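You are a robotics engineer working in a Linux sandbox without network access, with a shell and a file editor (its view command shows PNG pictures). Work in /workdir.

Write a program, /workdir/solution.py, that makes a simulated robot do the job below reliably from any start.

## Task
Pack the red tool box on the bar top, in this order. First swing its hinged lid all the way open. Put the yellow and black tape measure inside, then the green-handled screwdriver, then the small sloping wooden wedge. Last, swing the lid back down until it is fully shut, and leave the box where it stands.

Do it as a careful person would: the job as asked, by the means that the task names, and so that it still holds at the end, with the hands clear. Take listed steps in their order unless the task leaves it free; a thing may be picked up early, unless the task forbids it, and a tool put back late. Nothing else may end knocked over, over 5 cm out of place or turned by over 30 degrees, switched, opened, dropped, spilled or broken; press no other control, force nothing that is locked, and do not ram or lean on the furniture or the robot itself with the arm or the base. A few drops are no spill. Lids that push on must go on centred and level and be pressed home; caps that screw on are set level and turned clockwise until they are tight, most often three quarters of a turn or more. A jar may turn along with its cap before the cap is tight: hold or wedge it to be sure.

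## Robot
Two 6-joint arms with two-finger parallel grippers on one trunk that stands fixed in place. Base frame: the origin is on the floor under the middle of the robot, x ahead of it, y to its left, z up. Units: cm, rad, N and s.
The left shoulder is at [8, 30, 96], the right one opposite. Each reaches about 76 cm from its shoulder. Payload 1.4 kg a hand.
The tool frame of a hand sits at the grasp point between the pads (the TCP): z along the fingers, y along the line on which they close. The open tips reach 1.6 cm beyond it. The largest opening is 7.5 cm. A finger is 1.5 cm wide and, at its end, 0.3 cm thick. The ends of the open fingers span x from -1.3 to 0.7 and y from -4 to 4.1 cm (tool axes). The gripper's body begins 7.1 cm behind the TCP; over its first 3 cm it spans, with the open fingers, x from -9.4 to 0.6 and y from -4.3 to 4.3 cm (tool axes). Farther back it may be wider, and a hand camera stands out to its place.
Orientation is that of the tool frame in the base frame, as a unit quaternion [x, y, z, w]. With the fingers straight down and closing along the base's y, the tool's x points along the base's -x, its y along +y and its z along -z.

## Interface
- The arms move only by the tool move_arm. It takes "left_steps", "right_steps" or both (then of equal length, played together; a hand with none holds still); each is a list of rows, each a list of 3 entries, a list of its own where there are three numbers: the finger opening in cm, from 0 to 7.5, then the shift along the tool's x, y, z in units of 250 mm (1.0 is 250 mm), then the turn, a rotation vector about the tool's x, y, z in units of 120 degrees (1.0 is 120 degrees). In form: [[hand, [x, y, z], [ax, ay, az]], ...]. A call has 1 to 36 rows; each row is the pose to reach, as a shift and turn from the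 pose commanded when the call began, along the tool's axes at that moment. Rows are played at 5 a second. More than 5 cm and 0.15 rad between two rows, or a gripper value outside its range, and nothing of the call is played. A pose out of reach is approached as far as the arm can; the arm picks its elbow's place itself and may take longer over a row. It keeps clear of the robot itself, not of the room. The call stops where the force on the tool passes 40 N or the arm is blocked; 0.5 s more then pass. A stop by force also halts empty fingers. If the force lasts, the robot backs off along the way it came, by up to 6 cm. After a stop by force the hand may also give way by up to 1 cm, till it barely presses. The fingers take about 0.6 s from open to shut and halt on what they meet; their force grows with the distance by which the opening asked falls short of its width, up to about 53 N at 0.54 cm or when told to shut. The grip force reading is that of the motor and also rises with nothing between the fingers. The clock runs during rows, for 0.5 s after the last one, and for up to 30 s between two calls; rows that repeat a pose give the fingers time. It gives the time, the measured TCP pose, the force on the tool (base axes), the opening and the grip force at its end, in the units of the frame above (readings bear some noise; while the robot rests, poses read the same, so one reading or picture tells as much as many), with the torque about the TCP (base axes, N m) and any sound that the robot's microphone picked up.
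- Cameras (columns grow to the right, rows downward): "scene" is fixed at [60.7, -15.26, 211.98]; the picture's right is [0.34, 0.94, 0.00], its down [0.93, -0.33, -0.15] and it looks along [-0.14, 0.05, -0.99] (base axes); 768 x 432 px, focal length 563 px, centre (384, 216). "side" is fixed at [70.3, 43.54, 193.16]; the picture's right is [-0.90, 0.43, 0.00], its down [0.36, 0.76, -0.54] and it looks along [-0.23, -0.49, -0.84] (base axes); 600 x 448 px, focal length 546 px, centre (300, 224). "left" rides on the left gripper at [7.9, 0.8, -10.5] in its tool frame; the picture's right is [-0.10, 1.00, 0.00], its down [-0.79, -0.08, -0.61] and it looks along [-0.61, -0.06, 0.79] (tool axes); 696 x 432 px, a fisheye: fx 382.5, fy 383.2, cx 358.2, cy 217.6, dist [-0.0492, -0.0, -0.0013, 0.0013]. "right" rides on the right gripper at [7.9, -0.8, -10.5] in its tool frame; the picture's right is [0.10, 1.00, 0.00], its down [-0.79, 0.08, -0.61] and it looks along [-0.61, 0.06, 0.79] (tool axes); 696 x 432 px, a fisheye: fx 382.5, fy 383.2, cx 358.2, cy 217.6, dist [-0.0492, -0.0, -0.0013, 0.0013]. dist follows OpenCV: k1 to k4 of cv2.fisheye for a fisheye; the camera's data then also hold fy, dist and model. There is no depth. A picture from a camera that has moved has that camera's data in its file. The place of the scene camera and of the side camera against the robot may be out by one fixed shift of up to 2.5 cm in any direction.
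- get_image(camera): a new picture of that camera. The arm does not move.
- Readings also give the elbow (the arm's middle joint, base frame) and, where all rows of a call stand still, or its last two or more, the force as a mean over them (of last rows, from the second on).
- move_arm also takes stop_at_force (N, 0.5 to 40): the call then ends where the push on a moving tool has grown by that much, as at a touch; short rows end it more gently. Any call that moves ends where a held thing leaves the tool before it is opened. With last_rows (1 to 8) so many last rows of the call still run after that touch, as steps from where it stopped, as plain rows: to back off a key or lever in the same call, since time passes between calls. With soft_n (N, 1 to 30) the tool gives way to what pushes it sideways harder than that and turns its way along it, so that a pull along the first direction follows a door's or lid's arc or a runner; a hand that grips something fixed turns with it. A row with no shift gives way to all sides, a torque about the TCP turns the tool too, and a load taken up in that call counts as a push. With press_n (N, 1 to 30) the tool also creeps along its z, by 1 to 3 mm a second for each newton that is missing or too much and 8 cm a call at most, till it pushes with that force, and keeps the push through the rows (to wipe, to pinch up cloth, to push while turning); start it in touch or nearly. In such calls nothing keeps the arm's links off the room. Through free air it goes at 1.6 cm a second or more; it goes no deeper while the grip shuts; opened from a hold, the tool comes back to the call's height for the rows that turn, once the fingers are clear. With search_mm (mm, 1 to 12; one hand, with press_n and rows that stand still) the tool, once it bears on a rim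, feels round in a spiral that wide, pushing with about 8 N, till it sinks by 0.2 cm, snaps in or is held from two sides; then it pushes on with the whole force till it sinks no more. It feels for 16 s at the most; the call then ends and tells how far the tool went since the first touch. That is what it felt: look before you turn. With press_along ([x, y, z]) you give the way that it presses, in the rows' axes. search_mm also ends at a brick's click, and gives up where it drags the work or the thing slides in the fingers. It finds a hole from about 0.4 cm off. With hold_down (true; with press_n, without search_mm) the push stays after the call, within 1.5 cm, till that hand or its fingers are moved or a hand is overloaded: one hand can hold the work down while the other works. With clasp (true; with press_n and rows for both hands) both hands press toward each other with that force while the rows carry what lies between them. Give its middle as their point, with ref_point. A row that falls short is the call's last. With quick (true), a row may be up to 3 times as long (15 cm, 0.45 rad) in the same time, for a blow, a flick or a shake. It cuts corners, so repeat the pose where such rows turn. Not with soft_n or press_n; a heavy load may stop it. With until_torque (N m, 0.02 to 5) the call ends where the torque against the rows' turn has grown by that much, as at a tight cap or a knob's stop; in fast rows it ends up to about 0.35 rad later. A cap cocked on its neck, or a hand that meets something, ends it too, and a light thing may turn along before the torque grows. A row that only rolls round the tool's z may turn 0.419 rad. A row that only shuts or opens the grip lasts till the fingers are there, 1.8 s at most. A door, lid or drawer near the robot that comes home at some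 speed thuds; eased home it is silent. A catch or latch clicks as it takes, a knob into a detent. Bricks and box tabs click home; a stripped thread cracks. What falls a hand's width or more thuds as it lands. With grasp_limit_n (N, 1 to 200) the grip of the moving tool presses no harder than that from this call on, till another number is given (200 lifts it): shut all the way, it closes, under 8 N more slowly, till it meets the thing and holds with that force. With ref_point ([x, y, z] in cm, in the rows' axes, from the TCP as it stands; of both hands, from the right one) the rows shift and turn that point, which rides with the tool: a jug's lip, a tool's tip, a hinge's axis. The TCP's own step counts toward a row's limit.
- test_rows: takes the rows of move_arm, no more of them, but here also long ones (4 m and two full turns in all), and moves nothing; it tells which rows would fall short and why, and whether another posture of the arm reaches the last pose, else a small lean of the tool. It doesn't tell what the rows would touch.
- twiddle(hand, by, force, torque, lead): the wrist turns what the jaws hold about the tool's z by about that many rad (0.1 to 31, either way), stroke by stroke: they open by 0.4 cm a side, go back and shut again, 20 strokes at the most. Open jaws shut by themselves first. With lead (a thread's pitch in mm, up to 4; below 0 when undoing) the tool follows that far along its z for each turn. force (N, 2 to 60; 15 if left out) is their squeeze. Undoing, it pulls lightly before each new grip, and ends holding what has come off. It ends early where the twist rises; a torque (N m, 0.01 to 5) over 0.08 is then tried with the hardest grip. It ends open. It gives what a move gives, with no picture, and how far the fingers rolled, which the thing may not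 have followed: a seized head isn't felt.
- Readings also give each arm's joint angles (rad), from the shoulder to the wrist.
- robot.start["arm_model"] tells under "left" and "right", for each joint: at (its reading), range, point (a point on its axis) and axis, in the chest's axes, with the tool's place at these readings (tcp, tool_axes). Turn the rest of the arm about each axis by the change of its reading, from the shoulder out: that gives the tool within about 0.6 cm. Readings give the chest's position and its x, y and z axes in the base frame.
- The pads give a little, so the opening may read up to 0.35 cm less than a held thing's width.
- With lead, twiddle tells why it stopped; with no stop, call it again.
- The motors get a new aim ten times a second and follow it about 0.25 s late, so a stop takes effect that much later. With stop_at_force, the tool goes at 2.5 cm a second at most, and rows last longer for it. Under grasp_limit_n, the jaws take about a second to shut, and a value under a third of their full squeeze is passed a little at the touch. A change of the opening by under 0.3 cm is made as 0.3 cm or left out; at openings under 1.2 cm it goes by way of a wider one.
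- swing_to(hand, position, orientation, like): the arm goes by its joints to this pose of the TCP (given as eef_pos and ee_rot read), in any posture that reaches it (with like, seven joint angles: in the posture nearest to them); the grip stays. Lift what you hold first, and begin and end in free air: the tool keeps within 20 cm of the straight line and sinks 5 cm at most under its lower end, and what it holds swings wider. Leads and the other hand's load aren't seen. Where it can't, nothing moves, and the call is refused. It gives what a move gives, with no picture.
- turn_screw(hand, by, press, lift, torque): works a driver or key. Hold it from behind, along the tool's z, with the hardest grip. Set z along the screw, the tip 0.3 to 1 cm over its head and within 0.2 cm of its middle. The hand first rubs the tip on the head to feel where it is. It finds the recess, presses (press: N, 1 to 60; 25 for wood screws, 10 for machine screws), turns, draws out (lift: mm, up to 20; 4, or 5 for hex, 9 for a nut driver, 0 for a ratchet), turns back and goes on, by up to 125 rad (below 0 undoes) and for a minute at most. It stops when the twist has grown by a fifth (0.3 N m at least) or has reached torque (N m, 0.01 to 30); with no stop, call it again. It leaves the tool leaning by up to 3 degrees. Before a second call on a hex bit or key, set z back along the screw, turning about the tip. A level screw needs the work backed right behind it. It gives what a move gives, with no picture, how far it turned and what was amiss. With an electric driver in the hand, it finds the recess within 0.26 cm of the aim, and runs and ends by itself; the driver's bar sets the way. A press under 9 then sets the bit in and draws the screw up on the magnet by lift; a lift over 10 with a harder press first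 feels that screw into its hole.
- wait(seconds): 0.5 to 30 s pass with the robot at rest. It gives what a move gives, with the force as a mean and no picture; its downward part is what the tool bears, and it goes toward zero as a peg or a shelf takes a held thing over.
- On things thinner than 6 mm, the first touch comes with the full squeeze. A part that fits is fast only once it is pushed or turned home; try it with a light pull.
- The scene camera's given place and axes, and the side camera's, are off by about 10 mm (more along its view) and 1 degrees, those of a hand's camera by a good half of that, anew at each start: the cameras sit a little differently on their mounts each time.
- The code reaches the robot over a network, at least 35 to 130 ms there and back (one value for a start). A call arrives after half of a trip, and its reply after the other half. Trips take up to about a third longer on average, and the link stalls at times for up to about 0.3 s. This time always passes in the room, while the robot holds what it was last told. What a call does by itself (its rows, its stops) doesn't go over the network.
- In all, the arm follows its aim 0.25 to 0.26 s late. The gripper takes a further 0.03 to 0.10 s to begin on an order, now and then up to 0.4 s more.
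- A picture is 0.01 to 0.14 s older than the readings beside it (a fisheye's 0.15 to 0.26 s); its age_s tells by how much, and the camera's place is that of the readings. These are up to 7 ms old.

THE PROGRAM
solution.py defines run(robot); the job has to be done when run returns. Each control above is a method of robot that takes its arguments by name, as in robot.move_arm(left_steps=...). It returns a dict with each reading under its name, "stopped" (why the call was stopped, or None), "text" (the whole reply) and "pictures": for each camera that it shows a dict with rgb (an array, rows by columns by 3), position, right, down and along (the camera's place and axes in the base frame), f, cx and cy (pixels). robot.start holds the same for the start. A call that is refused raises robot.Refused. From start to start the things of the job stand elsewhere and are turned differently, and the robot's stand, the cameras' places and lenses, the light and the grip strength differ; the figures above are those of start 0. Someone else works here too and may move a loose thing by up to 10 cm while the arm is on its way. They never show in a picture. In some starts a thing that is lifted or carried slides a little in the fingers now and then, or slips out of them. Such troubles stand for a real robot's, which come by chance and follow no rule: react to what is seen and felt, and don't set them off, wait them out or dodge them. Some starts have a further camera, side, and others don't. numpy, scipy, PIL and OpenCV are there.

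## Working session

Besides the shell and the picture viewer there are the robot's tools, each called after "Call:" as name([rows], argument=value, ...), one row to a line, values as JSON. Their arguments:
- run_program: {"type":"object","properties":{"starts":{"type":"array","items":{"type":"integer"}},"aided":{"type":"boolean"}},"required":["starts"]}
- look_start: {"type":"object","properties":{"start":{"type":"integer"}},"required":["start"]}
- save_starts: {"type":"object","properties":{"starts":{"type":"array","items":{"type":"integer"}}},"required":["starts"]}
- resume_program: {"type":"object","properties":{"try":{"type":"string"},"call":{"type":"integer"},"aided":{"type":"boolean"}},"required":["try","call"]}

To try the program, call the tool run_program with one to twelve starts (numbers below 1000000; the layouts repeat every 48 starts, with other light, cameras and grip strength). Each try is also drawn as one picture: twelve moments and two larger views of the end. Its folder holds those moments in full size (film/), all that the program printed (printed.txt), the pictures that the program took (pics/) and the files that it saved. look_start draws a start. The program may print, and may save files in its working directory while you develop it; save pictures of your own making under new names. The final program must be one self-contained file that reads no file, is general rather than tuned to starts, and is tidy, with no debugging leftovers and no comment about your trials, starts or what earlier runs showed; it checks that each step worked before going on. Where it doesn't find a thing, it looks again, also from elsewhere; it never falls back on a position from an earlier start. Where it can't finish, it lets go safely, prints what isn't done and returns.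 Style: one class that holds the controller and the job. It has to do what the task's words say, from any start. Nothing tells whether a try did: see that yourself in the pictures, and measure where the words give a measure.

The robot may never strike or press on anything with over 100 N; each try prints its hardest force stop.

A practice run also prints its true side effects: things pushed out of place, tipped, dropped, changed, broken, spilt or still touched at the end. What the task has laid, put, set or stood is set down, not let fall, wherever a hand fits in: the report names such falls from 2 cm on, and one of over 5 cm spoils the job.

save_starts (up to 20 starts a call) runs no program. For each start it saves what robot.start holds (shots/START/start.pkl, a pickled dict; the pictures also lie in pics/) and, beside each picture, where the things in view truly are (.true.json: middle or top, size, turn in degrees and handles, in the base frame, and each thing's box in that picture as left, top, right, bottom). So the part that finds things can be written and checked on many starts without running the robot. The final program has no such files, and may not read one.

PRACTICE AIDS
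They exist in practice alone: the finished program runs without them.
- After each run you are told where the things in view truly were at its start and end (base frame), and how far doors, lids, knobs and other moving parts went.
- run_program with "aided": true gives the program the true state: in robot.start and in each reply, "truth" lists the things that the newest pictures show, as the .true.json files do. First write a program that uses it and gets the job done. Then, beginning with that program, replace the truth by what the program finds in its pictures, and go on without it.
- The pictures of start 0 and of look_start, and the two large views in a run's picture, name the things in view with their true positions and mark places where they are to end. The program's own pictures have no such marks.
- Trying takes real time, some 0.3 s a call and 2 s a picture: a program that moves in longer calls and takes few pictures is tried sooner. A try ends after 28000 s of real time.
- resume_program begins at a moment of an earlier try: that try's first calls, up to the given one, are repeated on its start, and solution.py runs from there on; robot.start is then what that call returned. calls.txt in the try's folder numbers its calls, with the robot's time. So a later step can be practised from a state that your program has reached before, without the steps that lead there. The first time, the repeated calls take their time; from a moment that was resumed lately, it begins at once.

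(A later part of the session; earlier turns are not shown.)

Call:
run_program(starts=[523512,525325,527138,528951,530764,532577,534390,536203,538016,539829,541642,543455])

```text
start 523512: the program ran to its end; ended at 420 s after 174 calls; force stops 0; side effects: none; picture: runs/038_start523512/film.png
truly, at the start (base frame, cm): tool box lid middle [57.9, 7.5, 106.2], turned to -0.0 degrees (shut 0.0, open 105.0); tape measure middle [39.7, 46.7, 91.7], turned -107.0 degrees; tool box middle [58.0, 7.4, 95.6], turned -150.0 degrees; cross head screwdriver middle [44.8, -37.6, 90.8], turned -56.0 degrees; pine wedge middle [43.4, 23.7, 92.0], turned 30.0 degrees; cooler door lock middle [35.1, -27.0, 85.1], turned to 0.0 degrees (shut 90.0, open 0.0); tape hook middle [35.1, 43.6, 91.7], slid to -0.0 (shut 0.0, open 60.0); tape measure lock middle [39.4, 41.9, 91.7], slid to 0.0 (shut 0.0, open 1.3); mixer bottle middle [53.0, -22.0, 70.4], turned -50.0 degrees; dishwasher start button middle [35.0, 63.0, 81.9], slid to -0.0 (shut 0.0, open 0.2); drink can middle [57.9, -30.3, 65.4], turned -90.0 degrees; cooler can door middle [37.2, -26.4, 49.4], turned to 0.0 degrees (shut 0.0, open 100.0)
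truly, at the end (base frame, cm): tool box lid middle [58.0, 7.4, 106.2], turned to -0.0 degrees (shut 0.0, open 105.0); tape measure middle [65.3, 12.3, 92.1], turned -170.0 degrees; tool box middle [58.0, 7.3, 95.6], turned -150.0 degrees; cross head screwdriver middle [65.6, 7.1, 91.2], turned 26.0 degrees; pine wedge middle [55.0, 7.5, 93.8], turned 21.0 degrees; cooler door lock middle [35.1, -27.0, 85.1], turned to 0.0 degrees (shut 90.0, open 0.0); tape hook middle [60.4, 15.0, 92.1], slid to -0.0 (shut 0.0, open 60.0); tape measure lock middle [60.9, 10.3, 92.1], slid to 0.0 (shut 0.0, open 1.3)
truly, parts that move: tool box lid turns from 0 (shut) to 105 (open) degrees: -0 at the start, -0 to 105 on the way, -0 at the end; cooler door lock turns from 90 (shut) to 0 (open) degrees: 0 at the start, 0 to 0 on the way, 0 at the end; tape hook slides from 0 (shut) to 600 (open) mm: -0 at the start, -0 to -0 on the way, -0 at the end; tape measure lock slides from 0 (shut) to 13 (open) mm: 0 at the start, 0 to 0 on the way, 0 at the end; dishwasher start button slides from 0 (shut) to 2 (open) mm: -0 at the start, -0 to -0 on the way, -0 at the end; cooler can door turns from 0 (shut) to 100 (open) degrees: 0 at the start, 0 to 0 on the way, 0 at the end; cooler top wine rack slides from 0 (shut) to 300 (open) mm: 0 at the start, 0 to 0 on the way, 0 at the end; cancel button slides from 0 (shut) to 2 (open) mm: -0 at the start, -0 to -0 on the way, -0 at the end
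Done: the box is packed and shut.

start 525325: the program ran to its end; ended at 437 s after 182 calls; force stops 0; side effects: none; picture: runs/038_start525325/film.png
truly, at the start (base frame, cm): tool box lid middle [62.9, 4.2, 106.2], turned to -0.0 degrees (shut 0.0, open 105.0); tape measure middle [45.1, 43.3, 91.7], turned 38.0 degrees; tool box middle [63.0, 4.1, 95.6], turned -150.0 degrees; cross head screwdriver middle [57.3, -31.0, 90.8], turned 105.0 degrees; pine wedge middle [48.4, 20.4, 92.0], turned 30.0 degrees; cooler door lock middle [40.1, -22.0, 85.1], turned to 0.0 degrees (shut 90.0, open 0.0); mixer bottle middle [58.0, -17.0, 70.4], turned -50.0 degrees; drink can middle [62.9, -25.3, 65.4], turned -90.0 degrees; dishwasher start button middle [40.0, 68.0, 81.9], slid to -0.0 (shut 0.0, open 0.2); cooler can door middle [42.2, -21.4, 49.4], turned to 0.0 degrees (shut 0.0, open 100.0)
truly, at the end (base frame, cm): tool box lid middle [63.1, 4.1, 106.2], turned to -0.0 degrees (shut 0.0, open 105.0); tape measure middle [68.2, 6.8, 92.1], turned 9.0 degrees; tool box middle [63.1, 4.0, 95.6], turned -150.0 degrees; cross head screwdriver middle [56.7, -0.5, 91.2], turned -105.0 degrees; pine wedge middle [59.0, -2.5, 93.5], turned -20.0 degrees; cooler door lock middle [40.1, -22.0, 85.1], turned to 0.0 degrees (shut 90.0, open 0.0)
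truly, parts that move: tool box lid turns from 0 (shut) to 105 (open) degrees: -0 at the start, -0 to 105 on the way, -0 at the end; cooler door lock turns from 90 (shut) to 0 (open) degrees: 0 at the start, 0 to 0 on the way, 0 at the end; dishwasher start button slides from 0 (shut) to 2 (open) mm: -0 at the start, -0 to -0 on the way, -0 at the end; cooler can door turns from 0 (shut) to 100 (open) degrees: 0 at the start, 0 to 0 on the way, 0 at the end; tape hook slides from 0 (shut) to 600 (open) mm: -0 at the start, -0 to -0 on the way, -0 at the end; tape measure lock slides from 0 (shut) to 13 (open) mm: 0 at the start, 0 to 0 on the way, 0 at the end; cooler top wine rack slides from 0 (shut) to 300 (open) mm: 0 at the start, 0 to 0 on the way, 0 at the end; cooler fourth wine rack slides from 0 (shut) to 300 (open) mm: 0 at the start, 0 to 0 on the way, 0 at the end
Done: the box is packed and shut.

start 527138: the program ran to its end; ended at 422 s after 172 calls; force stops 0; side effects: none; picture: runs/038_start527138/film.png
truly, at the start (base frame, cm): tool box lid middle [52.9, -3.0, 106.2], turned to -0.0 degrees (shut 0.0, open 105.0); tape measure middle [56.5, 26.1, 91.7], turned -69.0 degrees; tool box middle [53.0, -3.1, 95.6], turned -150.0 degrees; cross head screwdriver middle [42.3, -38.0, 90.8], turned -161.0 degrees; pine wedge middle [38.4, 13.2, 92.0], turned 30.0 degrees; tape hook middle [54.8, 20.8, 91.7], slid to -0.0 (shut 0.0, open 60.0); cooler door lock middle [30.1, -22.0, 85.1], turned to 0.0 degrees (shut 90.0, open 0.0); tape measure lock middle [59.3, 22.2, 91.7], slid to 0.0 (shut 0.0, open 1.3); dishwasher start button middle [30.0, 68.0, 81.9], slid to -0.0 (shut 0.0, open 0.2)
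truly, at the end (base frame, cm): tool box lid middle [53.1, -3.2, 106.2], turned to -0.0 degrees (shut 0.0, open 105.0); tape measure middle [60.7, 0.9, 92.1], turned 10.0 degrees; tool box middle [53.2, -3.3, 95.6], turned -150.0 degrees; cross head screwdriver middle [46.4, -2.5, 91.2], turned -144.0 degrees; pine wedge middle [51.5, -5.8, 92.4], turned 29.0 degrees; cooler door lock middle [30.1, -22.0, 85.1], turned to 0.0 degrees (shut 90.0, open 0.0)
truly, parts that move: tool box lid turns from 0 (shut) to 105 (open) degrees: -0 at the start, -0 to 105 on the way, -0 at the end; tape hook slides from 0 (shut) to 600 (open) mm: -0 at the start, -0 to -0 on the way, -0 at the end; cooler door lock turns from 90 (shut) to 0 (open) degrees: 0 at the start, 0 to 0 on the way, 0 at the end; tape measure lock slides from 0 (shut) to 13 (open) mm: 0 at the start, 0 to 0 on the way, 0 at the end; dishwasher start button slides from 0 (shut) to 2 (open) mm: -0 at the start, -0 to -0 on the way, -0 at the end; cooler top wine rack slides from 0 (shut) to 300 (open) mm: 0 at the start, 0 to 0 on the way, 0 at the end; cooler fourth wine rack slides from 0 (shut) to 300 (open) mm: 0 at the start, 0 to 0 on the way, 0 at the end; cooler third wine rack slides from 0 (shut) to 300 (open) mm: 0 at the start, 0 to 0 on the way, 0 at the end
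Done: the box is packed and shut.

start 528951: the program ran to its end; ended at 530 s after 231 calls; force stops 0; side effects: none; picture: runs/038_start528951/film.png
truly, at the start (base frame, cm): tool box lid middle [62.9, 14.3, 106.2], turned to -0.0 degrees (shut 0.0, open 105.0); tape measure middle [57.3, 46.8, 91.7], turned -120.0 degrees; tool box middle [63.0, 14.2, 95.6], turned -150.0 degrees; cross head screwdriver middle [55.4, -13.6, 90.8], turned 18.0 degrees; pine wedge middle [48.4, 30.5, 92.0], turned 30.0 degrees; cooler door lock middle [40.1, -27.0, 85.1], turned to 0.0 degrees (shut 90.0, open 0.0); tape hook middle [52.1, 44.8, 91.7], slid to -0.0 (shut 0.0, open 60.0); tape measure lock middle [56.0, 42.2, 91.7], slid to 0.0 (shut 0.0, open 1.3); mixer bottle middle [58.0, -22.0, 70.4], turned -50.0 degrees; dishwasher start button middle [40.0, 63.0, 81.9], slid to -0.0 (shut 0.0, open 0.2); drink can middle [62.9, -30.3, 65.4], turned -90.0 degrees; cooler can door middle [42.2, -26.4, 49.4], turned to 0.0 degrees (shut 0.0, open 100.0); cancel button middle [40.0, 72.5, 81.5], slid to -0.0 (shut 0.0, open 0.2); beer bottle middle [61.1, 12.2, 64.9], turned -90.0 degrees
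truly, at the end (base frame, cm): tool box lid middle [62.9, 14.3, 106.2], turned to -0.0 degrees (shut 0.0, open 105.0); tape measure middle [67.9, 13.8, 92.1], turned 170.0 degrees; tool box middle [63.0, 14.2, 95.6], turned -150.0 degrees; cross head screwdriver middle [59.3, 7.2, 91.2], turned 13.0 degrees; pine wedge middle [57.4, 15.9, 92.4], turned 27.0 degrees; cooler door lock middle [40.1, -27.0, 85.1], turned to 0.0 degrees (shut 90.0, open 0.0); tape measure lock middle [63.1, 13.5, 92.1], slid to 0.0 (shut 0.0, open 1.3)
truly, parts that move: tool box lid turns from 0 (shut) to 105 (open) degrees: -0 at the start, -0 to 105 on the way, -0 at the end; cooler door lock turns from 90 (shut) to 0 (open) degrees: 0 at the start, 0 to 0 on the way, 0 at the end; tape hook slides from 0 (shut) to 600 (open) mm: -0 at the start, -0 to -0 on the way, -0 at the end; tape measure lock slides from 0 (shut) to 13 (open) mm: 0 at the start, 0 to 0 on the way, 0 at the end; dishwasher start button slides from 0 (shut) to 2 (open) mm: -0 at the start, -0 to -0 on the way, -0 at the end; cooler can door turns from 0 (shut) to 100 (open) degrees: 0 at the start, 0 to 0 on the way, 0 at the end; cancel button slides from 0 (shut) to 2 (open) mm: -0 at the start, -0 to -0 on the way, -0 at the end; cooler top wine rack slides from 0 (shut) to 300 (open) mm: 0 at the start, 0 to 0 on the way, 0 at the end
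Done: the box is packed and shut.

start 530764: the program ran to its end; ended at 492 s after 197 calls; force stops 0; side effects: none; picture: runs/038_start530764/film.png
truly, at the start (base frame, cm): tool box lid middle [62.9, -2.1, 106.2], turned to -0.0 degrees (shut 0.0, open 105.0); tape measure middle [55.2, 37.5, 91.7], turned -8.0 degrees; tool box middle [63.0, -2.2, 95.6], turned -150.0 degrees; cross head screwdriver middle [42.8, -40.2, 90.8], turned -95.0 degrees; pine wedge middle [48.4, 14.1, 92.0], turned 30.0 degrees; cooler door lock middle [40.1, -22.0, 85.1], turned to 0.0 degrees (shut 90.0, open 0.0); tape hook middle [59.0, 33.4, 91.7], slid to -0.0 (shut 0.0, open 60.0); tape measure lock middle [60.0, 38.0, 91.7], slid to 0.0 (shut 0.0, open 1.3); mixer bottle middle [58.0, -17.0, 70.4], turned -50.0 degrees; drink can middle [62.9, -25.3, 65.4], turned -90.0 degrees; dishwasher start button middle [40.0, 68.0, 81.9], slid to -0.0 (shut 0.0, open 0.2); cooler can door middle [42.2, -21.4, 49.4], turned to 0.0 degrees (shut 0.0, open 100.0)
truly, at the end (base frame, cm): tool box lid middle [63.0, -2.2, 106.2], turned to -0.0 degrees (shut 0.0, open 105.0); tape measure middle [62.7, -6.3, 92.1], turned -9.0 degrees; tool box middle [63.1, -2.3, 95.6], turned -150.0 degrees; cross head screwdriver middle [55.2, 0.9, 91.2], turned -152.0 degrees; pine wedge middle [51.8, -6.2, 93.3], turned 134.0 degrees; cooler door lock middle [40.1, -22.0, 85.1], turned to 0.0 degrees (shut 90.0, open 0.0)
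truly, parts that move: tool box lid turns from 0 (shut) to 105 (open) degrees: -0 at the start, -0 to 105 on the way, -0 at the end; cooler door lock turns from 90 (shut) to 0 (open) degrees: 0 at the start, 0 to 0 on the way, 0 at the end; tape hook slides from 0 (shut) to 600 (open) mm: -0 at the start, -0 to -0 on the way, -0 at the end; tape measure lock slides from 0 (shut) to 13 (open) mm: 0 at the start, 0 to 0 on the way, 0 at the end; dishwasher start button slides from 0 (shut) to 2 (open) mm: -0 at the start, -0 to -0 on the way, -0 at the end; cooler can door turns from 0 (shut) to 100 (open) degrees: 0 at the start, 0 to 0 on the way, 0 at the end; half driven screw slides from 0 (shut) to 16 (open) mm: 9.6 at the start, 9.6 to 9.6 on the way, 9.6 at the end; cancel button slides from 0 (shut) to 2 (open) mm: -0 at the start, -0 to -0 on the way, -0 at the end
Done: the box is packed and shut.

start 532577: the program ran to its end; ended at 433 s after 177 calls; force stops 0; side effects: none; picture: runs/038_start532577/film.png
truly, at the start (base frame, cm): tool box lid middle [64.5, 2.1, 106.2], turned to -0.0 degrees (shut 0.0, open 105.0); tape measure middle [49.8, 32.5, 91.7], turned 38.0 degrees; tool box middle [64.6, 2.0, 95.6], turned -150.0 degrees; cross head screwdriver middle [50.8, -31.6, 90.8], turned -108.0 degrees; pine wedge middle [50.0, 18.3, 92.0], turned 30.0 degrees; cooler door lock middle [45.1, -27.0, 85.1], turned to 0.0 degrees (shut 90.0, open 0.0); tape measure lock middle [52.7, 36.3, 91.7], slid to 0.0 (shut 0.0, open 1.3); mixer bottle middle [63.0, -22.0, 70.4], turned -50.0 degrees; drink can middle [67.9, -30.3, 65.4], turned -90.0 degrees; dishwasher start button middle [45.0, 63.0, 81.9], slid to -0.0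 (shut 0.0, open 0.2); cooler can door middle [47.2, -26.4, 49.4], turned to 0.0 degrees (shut 0.0, open 100.0)
truly, at the end (base frame, cm): tool box lid middle [64.5, 2.1, 106.2], turned to -0.0 degrees (shut 0.0, open 105.0); tape measure middle [67.4, 2.9, 92.1], turned 8.0 degrees; tool box middle [64.6, 2.0, 95.6], turned -150.0 degrees; cross head screwdriver middle [57.9, -1.1, 91.2], turned -107.0 degrees; pine wedge middle [60.8, -4.7, 93.3], turned -9.0 degrees; cooler door lock middle [45.1, -27.0, 85.1], turned to 0.0 degrees (shut 90.0, open 0.0); dishwasher start button middle [45.0, 63.0, 81.9], slid to -0.0 (shut 0.0, open 0.2)
truly, parts that move: tool box lid turns from 0 (shut) to 105 (open) degrees: -0 at the start, -0 to 105 on the way, -0 at the end; cooler door lock turns from 90 (shut) to 0 (open) degrees: 0 at the start, 0 to 0 on the way, 0 at the end; tape measure lock slides from 0 (shut) to 13 (open) mm: 0 at the start, 0 to 0 on the way, 0 at the end; dishwasher start button slides from 0 (shut) to 2 (open) mm: -0 at the start, -0 to -0 on the way, -0 at the end; cooler can door turns from 0 (shut) to 100 (open) degrees: 0 at the start, 0 to 0 on the way, 0 at the end; tape hook slides from 0 (shut) to 600 (open) mm: -0 at the start, -0 to -0 on the way, -0 at the end; cooler top wine rack slides from 0 (shut) to 300 (open) mm: 0 at the start, 0 to 0 on the way, 0 at the end; cancel button slides from 0 (shut) to 2 (open) mm: -0 at the start, -0 to -0 on the way, -0 at the end
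Done: the box is packed and shut.

start 534390: the program ran to its end; ended at 425 s after 181 calls; force stops 0; side effects: none; picture: runs/038_start534390/film.png
truly, at the start (base frame, cm): tool box lid middle [57.9, 1.6, 106.2], turned to -0.0 degrees (shut 0.0, open 105.0); tape measure middle [61.8, 30.3, 91.7], turned 25.0 degrees; tool box middle [58.0, 1.5, 95.6], turned -150.0 degrees; cross head screwdriver middle [52.5, -30.2, 90.8], turned 31.0 degrees; pine wedge middle [43.4, 17.8, 92.0], turned 30.0 degrees; cooler door lock middle [35.1, -32.0, 85.1], turned to 0.0 degrees (shut 90.0, open 0.0); dishwasher start button middle [35.0, 58.0, 81.9], slid to -0.0 (shut 0.0, open 0.2); mixer bottle middle [53.0, -27.0, 70.4], turned -50.0 degrees; tape measure lock middle [65.5, 33.3, 91.7], slid to 0.0 (shut 0.0, open 1.3); tape hook middle [67.2, 28.9, 91.7], slid to -0.0 (shut 0.0, open 60.0); cancel button middle [35.0, 67.5, 81.5], slid to -0.0 (shut 0.0, open 0.2); cooler can door middle [37.2, -31.4, 49.4], turned to 0.0 degrees (shut 0.0, open 100.0); beer bottle middle [56.1, 7.2, 64.9], turned -90.0 degrees
truly, at the end (base frame, cm): tool box lid middle [58.0, 1.5, 106.2], turned to -0.0 degrees (shut 0.0, open 105.0); tape measure middle [62.5, 4.4, 92.1], turned 7.0 degrees; tool box middle [58.1, 1.4, 95.6], turned -150.0 degrees; cross head screwdriver middle [67.0, 0.0, 91.2], turned 17.0 degrees; pine wedge middle [54.0, 0.7, 92.4], turned 64.0 degrees; cooler door lock middle [35.1, -32.0, 85.1], turned to 0.0 degrees (shut 90.0, open 0.0)
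truly, parts that move: tool box lid turns from 0 (shut) to 105 (open) degrees: -0 at the start, -0 to 105 on the way, -0 at the end; cooler door lock turns from 90 (shut) to 0 (open) degrees: 0 at the start, 0 to 0 on the way, 0 at the end; dishwasher start button slides from 0 (shut) to 2 (open) mm: -0 at the start, -0 to -0 on the way, -0 at the end; tape measure lock slides from 0 (shut) to 13 (open) mm: 0 at the start, 0 to 0 on the way, 0 at the end; tape hook slides from 0 (shut) to 600 (open) mm: -0 at the start, -0 to -0 on the way, -0 at the end; cancel button slides from 0 (shut) to 2 (open) mm: -0 at the start, -0 to -0 on the way, -0 at the end; cooler can door turns from 0 (shut) to 100 (open) degrees: 0 at the start, 0 to 0 on the way, 0 at the end; cooler top wine rack slides from 0 (shut) to 300 (open) mm: 0 at the start, 0 to 0 on the way, 0 at the end
Done: the box is packed and shut.

start 536203: the program ran to its end; ended at 419 s after 177 calls; force stops 0; side effects: none; picture: runs/038_start536203/film.png
truly, at the start (base frame, cm): tool box lid middle [57.9, 5.2, 106.2], turned to -0.0 degrees (shut 0.0, open 105.0); tape measure middle [50.0, 36.6, 91.7], turned -137.0 degrees; tool box middle [58.0, 5.1, 95.6], turned -150.0 degrees; cross head screwdriver middle [51.3, -30.2, 90.8], turned -65.0 degrees; pine wedge middle [43.4, 21.4, 92.0], turned 30.0 degrees; cooler door lock middle [35.1, -27.0, 85.1], turned to 0.0 degrees (shut 90.0, open 0.0); tape hook middle [44.5, 36.2, 91.7], slid to -0.0 (shut 0.0, open 60.0); tape measure lock middle [47.5, 32.6, 91.7], slid to 0.0 (shut 0.0, open 1.3); mixer bottle middle [53.0, -22.0, 70.4], turned -50.0 degrees; dishwasher start button middle [35.0, 63.0, 81.9], slid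 to -0.0 (shut 0.0, open 0.2); cooler can door middle [37.2, -26.4, 49.4], turned to 0.0 degrees (shut 0.0, open 100.0); cancel button middle [35.0, 72.5, 81.5], slid to -0.0 (shut 0.0, open 0.2)
truly, at the end (base frame, cm): tool box lid middle [57.9, 5.2, 106.2], turned to -0.0 degrees (shut 0.0, open 105.0); tape measure middle [66.6, 10.0, 92.1], turned -175.0 degrees; tool box middle [58.0, 5.1, 95.6], turned -150.0 degrees; cross head screwdriver middle [51.9, 7.0, 91.2], turned -151.0 degrees; pine wedge middle [54.9, 3.0, 92.4], turned 5.0 degrees; cooler door lock middle [35.1, -27.0, 85.1], turned to 0.0 degrees (shut 90.0, open 0.0); tape hook middle [62.0, 13.1, 92.1], slid to -0.0 (shut 0.0, open 60.0)
truly, parts that move: tool box lid turns from 0 (shut) to 105 (open) degrees: -0 at the start, -0 to 105 on the way, -0 at the end; cooler door lock turns from 90 (shut) to 0 (open) degrees: 0 at the start, 0 to 0 on the way, 0 at the end; tape hook slides from 0 (shut) to 600 (open) mm: -0 at the start, -0 to -0 on the way, -0 at the end; tape measure lock slides from 0 (shut) to 13 (open) mm: 0 at the start, 0 to 0 on the way, 0 at the end; dishwasher start button slides from 0 (shut) to 2 (open) mm: -0 at the start, -0 to -0 on the way, -0 at the end; cooler can door turns from 0 (shut) to 100 (open) degrees: 0 at the start, 0 to 0 on the way, 0 at the end; cancel button slides from 0 (shut) to 2 (open) mm: -0 at the start, -0 to -0 on the way, -0 at the end; cooler top wine rack slides from 0 (shut) to 300 (open) mm: 0 at the start, 0 to 0 on the way, 0 at the end
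Done: the box is packed and shut.

start 538016: the program ran to its end; ended at 493 s after 209 calls; force stops 0; side effects: none; picture: runs/038_start538016/film.png
truly, at the start (base frame, cm): tool box lid middle [57.9, 14.2, 106.2], turned to -0.0 degrees (shut 0.0, open 105.0); tape measure middle [46.2, 48.4, 91.7], turned 56.0 degrees; tool box middle [58.0, 14.1, 95.6], turned -150.0 degrees; cross head screwdriver middle [70.5, -17.9, 90.8], turned -10.0 degrees; pine wedge middle [43.4, 30.4, 92.0], turned 30.0 degrees; cooler door lock middle [35.1, -32.0, 85.1], turned to 0.0 degrees (shut 90.0, open 0.0); tape measure lock middle [47.8, 52.9, 91.7], slid to 0.0 (shut 0.0, open 1.3); dishwasher start button middle [35.0, 58.0, 81.9], slid to -0.0 (shut 0.0, open 0.2); tape hook middle [51.6, 50.1, 91.7], slid to -0.0 (shut 0.0, open 60.0); mixer bottle middle [53.0, -27.0, 70.4], turned -50.0 degrees; cancel button middle [35.0, 67.5, 81.5], slid to -0.0 (shut 0.0, open 0.2); cooler can door middle [37.2, -31.4, 49.4], turned to 0.0 degrees (shut 0.0, open 100.0); beer bottle middle [56.1, 7.2, 64.9], turned -90.0 degrees; rinse program button middle [35.0, 72.4, 81.5], slid to -0.0 (shut 0.0, open 0.2); plywood offcut middle [67.5, -54.7, 90.4], turned -87.0 degrees
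truly, at the end (base frame, cm): tool box lid middle [57.9, 14.2, 106.2], turned to -0.0 degrees (shut 0.0, open 105.0); tape measure middle [68.1, 18.6, 92.1], turned 6.0 degrees; tool box middle [58.0, 14.1, 95.6], turned -150.0 degrees; cross head screwdriver middle [62.2, 14.5, 91.2], turned -11.0 degrees; pine wedge middle [53.9, 10.9, 92.4], turned -5.0 degrees; cooler door lock middle [35.1, -32.0, 85.1], turned to 0.0 degrees (shut 90.0, open 0.0)
truly, parts that move: tool box lid turns from 0 (shut) to 105 (open) degrees: -0 at the start, -0 to 105 on the way, -0 at the end; cooler door lock turns from 90 (shut) to 0 (open) degrees: 0 at the start, 0 to 0 on the way, 0 at the end; tape measure lock slides from 0 (shut) to 13 (open) mm: 0 at the start, 0 to 0 on the way, 0 at the end; dishwasher start button slides from 0 (shut) to 2 (open) mm: -0 at the start, -0 to -0 on the way, -0 at the end; tape hook slides from 0 (shut) to 600 (open) mm: -0 at the start, -0 to -0 on the way, -0 at the end; cancel button slides from 0 (shut) to 2 (open) mm: -0 at the start, -0 to -0 on the way, -0 at the end; cooler can door turns from 0 (shut) to 100 (open) degrees: 0 at the start, 0 to 0 on the way, 0 at the end; rinse program button slides from 0 (shut) to 2 (open) mm: -0 at the start, -0 to -0 on the way, -0 at the end
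Done: the box is packed and shut.

start 539829: the program ran to its end; ended at 420 s after 175 calls; force stops 0; side effects: none; picture: runs/038_start539829/film.png
truly, at the start (base frame, cm): tool box lid middle [57.9, 7.1, 106.2], turned to -0.0 degrees (shut 0.0, open 105.0); tape measure middle [49.0, 37.9, 91.7], turned -15.0 degrees; tool box middle [58.0, 7.0, 95.6], turned -150.0 degrees; cross head screwdriver middle [42.4, -23.9, 90.8], turned 134.0 degrees; pine wedge middle [43.4, 23.3, 92.0], turned 30.0 degrees; tape hook middle [52.3, 33.4, 91.7], slid to -0.0 (shut 0.0, open 60.0); dishwasher start button middle [35.0, 53.0, 81.9], slid to -0.0 (shut 0.0, open 0.2); tape measure lock middle [53.8, 37.9, 91.7], slid to 0.0 (shut 0.0, open 1.3); cancel button middle [35.0, 62.5, 81.5], slid to -0.0 (shut 0.0, open 0.2); rinse program button middle [35.0, 67.4, 81.5], slid to -0.0 (shut 0.0, open 0.2); cooler can door middle [37.2, -36.4, 49.4], turned to 0.0 degrees (shut 0.0, open 100.0); cooler top wine rack middle [64.4, -7.2, 71.0], slid to 0.0 (shut 0.0, open 30.0)
truly, at the end (base frame, cm): tool box lid middle [57.9, 7.1, 106.2], turned to -0.0 degrees (shut 0.0, open 105.0); tape measure middle [66.6, 11.8, 92.1], turned 11.0 degrees; tool box middle [58.0, 7.0, 95.6], turned -150.0 degrees; cross head screwdriver middle [51.1, 8.6, 91.2], turned -155.0 degrees; pine wedge middle [56.0, 4.1, 92.4], turned 6.0 degrees; cooler door lock middle [35.1, -37.0, 85.1], turned to 0.0 degrees (shut 90.0, open 0.0)
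truly, parts that move: tool box lid turns from 0 (shut) to 105 (open) degrees: -0 at the start, -0 to 105 on the way, -0 at the end; tape hook slides from 0 (shut) to 600 (open) mm: -0 at the start, -0 to -0 on the way, -0 at the end; dishwasher start button slides from 0 (shut) to 2 (open) mm: -0 at the start, -0 to -0 on the way, -0 at the end; tape measure lock slides from 0 (shut) to 13 (open) mm: 0 at the start, 0 to 0 on the way, 0 at the end; cancel button slides from 0 (shut) to 2 (open) mm: -0 at the start, -0 to -0 on the way, -0 at the end; rinse program button slides from 0 (shut) to 2 (open) mm: -0 at the start, -0 to -0 on the way, -0 at the end; cooler can door turns from 0 (shut) to 100 (open) degrees: 0 at the start, 0 to 0 on the way, 0 at the end; cooler top wine rack slides from 0 (shut) to 300 (open) mm: 0 at the start, 0 to 0 on the way, 0 at the end
Done: the box is packed and shut.

start 541642: the program ran to its end; ended at 411 s after 176 calls; force stops 0; side effects: none; picture: runs/038_start541642/film.png
truly, at the start (base frame, cm): tool box lid middle [57.9, 10.9, 106.2], turned to -0.0 degrees (shut 0.0, open 105.0); tape measure middle [46.6, 51.2, 91.7], turned 144.0 degrees; tool box middle [58.0, 10.8, 95.6], turned -150.0 degrees; cross head screwdriver middle [48.9, -25.7, 90.8], turned 146.0 degrees; pine wedge middle [43.4, 27.1, 92.0], turned 30.0 degrees; cooler door lock middle [35.1, -32.0, 85.1], turned to 0.0 degrees (shut 90.0, open 0.0); tape measure lock middle [42.1, 53.0, 91.7], slid to 0.0 (shut 0.0, open 1.3); dishwasher start button middle [35.0, 58.0, 81.9], slid to -0.0 (shut 0.0, open 0.2); mixer bottle middle [53.0, -27.0, 70.4], turned -50.0 degrees; tape hook middle [45.2, 56.6, 91.7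], slid to -0.0 (shut 0.0, open 60.0); drink can middle [57.9, -35.3, 65.4], turned -90.0 degrees; cancel button middle [35.0, 67.5, 81.5], slid to -0.0 (shut 0.0, open 0.2); cooler can door middle [37.2, -31.4, 49.4], turned to 0.0 degrees (shut 0.0, open 100.0); beer bottle middle [56.1, 7.2, 64.9], turned -90.0 degrees; rinse program button middle [35.0, 72.4, 81.5], slid to -0.0 (shut 0.0, open 0.2)
truly, at the end (base frame, cm): tool box lid middle [57.9, 10.9, 106.2], turned to -0.0 degrees (shut 0.0, open 105.0); tape measure middle [66.6, 12.8, 92.1], turned 180.0 degrees; tool box middle [58.0, 10.8, 95.7], turned -150.0 degrees; cross head screwdriver middle [50.7, 12.8, 91.2], turned -159.0 degrees; pine wedge middle [54.8, 8.5, 92.4], turned 2.0 degrees; cooler door lock middle [35.1, -32.0, 85.1], turned to 0.0 degrees (shut 90.0, open 0.0)
truly, parts that move: tool box lid turns from 0 (shut) to 105 (open) degrees: -0 at the start, -0 to 105 on the way, -0 at the end; cooler door lock turns from 90 (shut) to 0 (open) degrees: 0 at the start, 0 to 0 on the way, 0 at the end; tape measure lock slides from 0 (shut) to 13 (open) mm: 0 at the start, 0 to 0 on the way, 0 at the end; dishwasher start button slides from 0 (shut) to 2 (open) mm: -0 at the start, -0 to -0 on the way, -0 at the end; tape hook slides from 0 (shut) to 600 (open) mm: -0 at the start, -0 to -0 on the way, -0 at the end; cancel button slides from 0 (shut) to 2 (open) mm: -0 at the start, -0 to -0 on the way, -0 at the end; cooler can door turns from 0 (shut) to 100 (open) degrees: 0 at the start, 0 to 0 on the way, 0 at the end; rinse program button slides from 0 (shut) to 2 (open) mm: -0 at the start, -0 to -0 on the way, -0 at the end
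Done: the box is packed and shut.

start 543455: the program ran to its end; ended at 417 s after 173 calls; force stops 0; side effects: none; picture: runs/038_start543455/film.png
truly, at the start (base frame, cm): tool box lid middle [52.9, 5.1, 106.2], turned to -0.0 degrees (shut 0.0, open 105.0); tape measure middle [51.7, 34.9, 91.7], turned 23.0 degrees; tool box middle [53.0, 5.0, 95.6], turned -150.0 degrees; cross head screwdriver middle [49.8, -39.2, 90.8], turned -115.0 degrees; pine wedge middle [38.4, 21.3, 92.0], turned 30.0 degrees; cooler door lock middle [30.1, -27.0, 85.1], turned to 0.0 degrees (shut 90.0, open 0.0); tape measure lock middle [55.5, 37.8, 91.7], slid to 0.0 (shut 0.0, open 1.3); tape hook middle [57.0, 33.3, 91.7], slid to -0.0 (shut 0.0, open 60.0); dishwasher start button middle [30.0, 63.0, 81.9], slid to -0.0 (shut 0.0, open 0.2); plywood offcut middle [62.5, -63.8, 90.4], turned -87.0 degrees
truly, at the end (base frame, cm): tool box lid middle [53.0, 5.1, 106.2], turned to -0.0 degrees (shut 0.0, open 105.0); tape measure middle [63.4, 10.3, 92.1], turned 8.0 degrees; tool box middle [53.0, 5.0, 95.6], turned -150.0 degrees; cross head screwdriver middle [46.1, 6.7, 91.2], turned -156.0 degrees; pine wedge middle [52.6, 3.4, 92.4], turned 4.0 degrees; cooler door lock middle [30.1, -27.0, 85.1], turned to 0.0 degrees (shut 90.0, open 0.0)
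truly, parts that move: tool box lid turns from 0 (shut) to 105 (open) degrees: -0 at the start, -0 to 105 on the way, -0 at the end; cooler door lock turns from 90 (shut) to 0 (open) degrees: 0 at the start, 0 to 0 on the way, 0 at the end; tape measure lock slides from 0 (shut) to 13 (open) mm: 0 at the start, 0 to 0 on the way, 0 at the end; tape hook slides from 0 (shut) to 600 (open) mm: -0 at the start, -0 to -0 on the way, -0 at the end; dishwasher start button slides from 0 (shut) to 2 (open) mm: -0 at the start, -0 to -0 on the way, -0 at the end; cooler top wine rack slides from 0 (shut) to 300 (open) mm: 0 at the start, 0 to 0 on the way, 0 at the end; half driven screw slides from 0 (shut) to 16 (open) mm: 9.6 at the start, 9.6 to 9.6 on the way, 9.6 at the end; cooler fourth wine rack slides from 0 (shut) to 300 (open) mm: 0 at the start, 0 to 0 on the way, 0 at the end
Done: the box is packed and shut.
```

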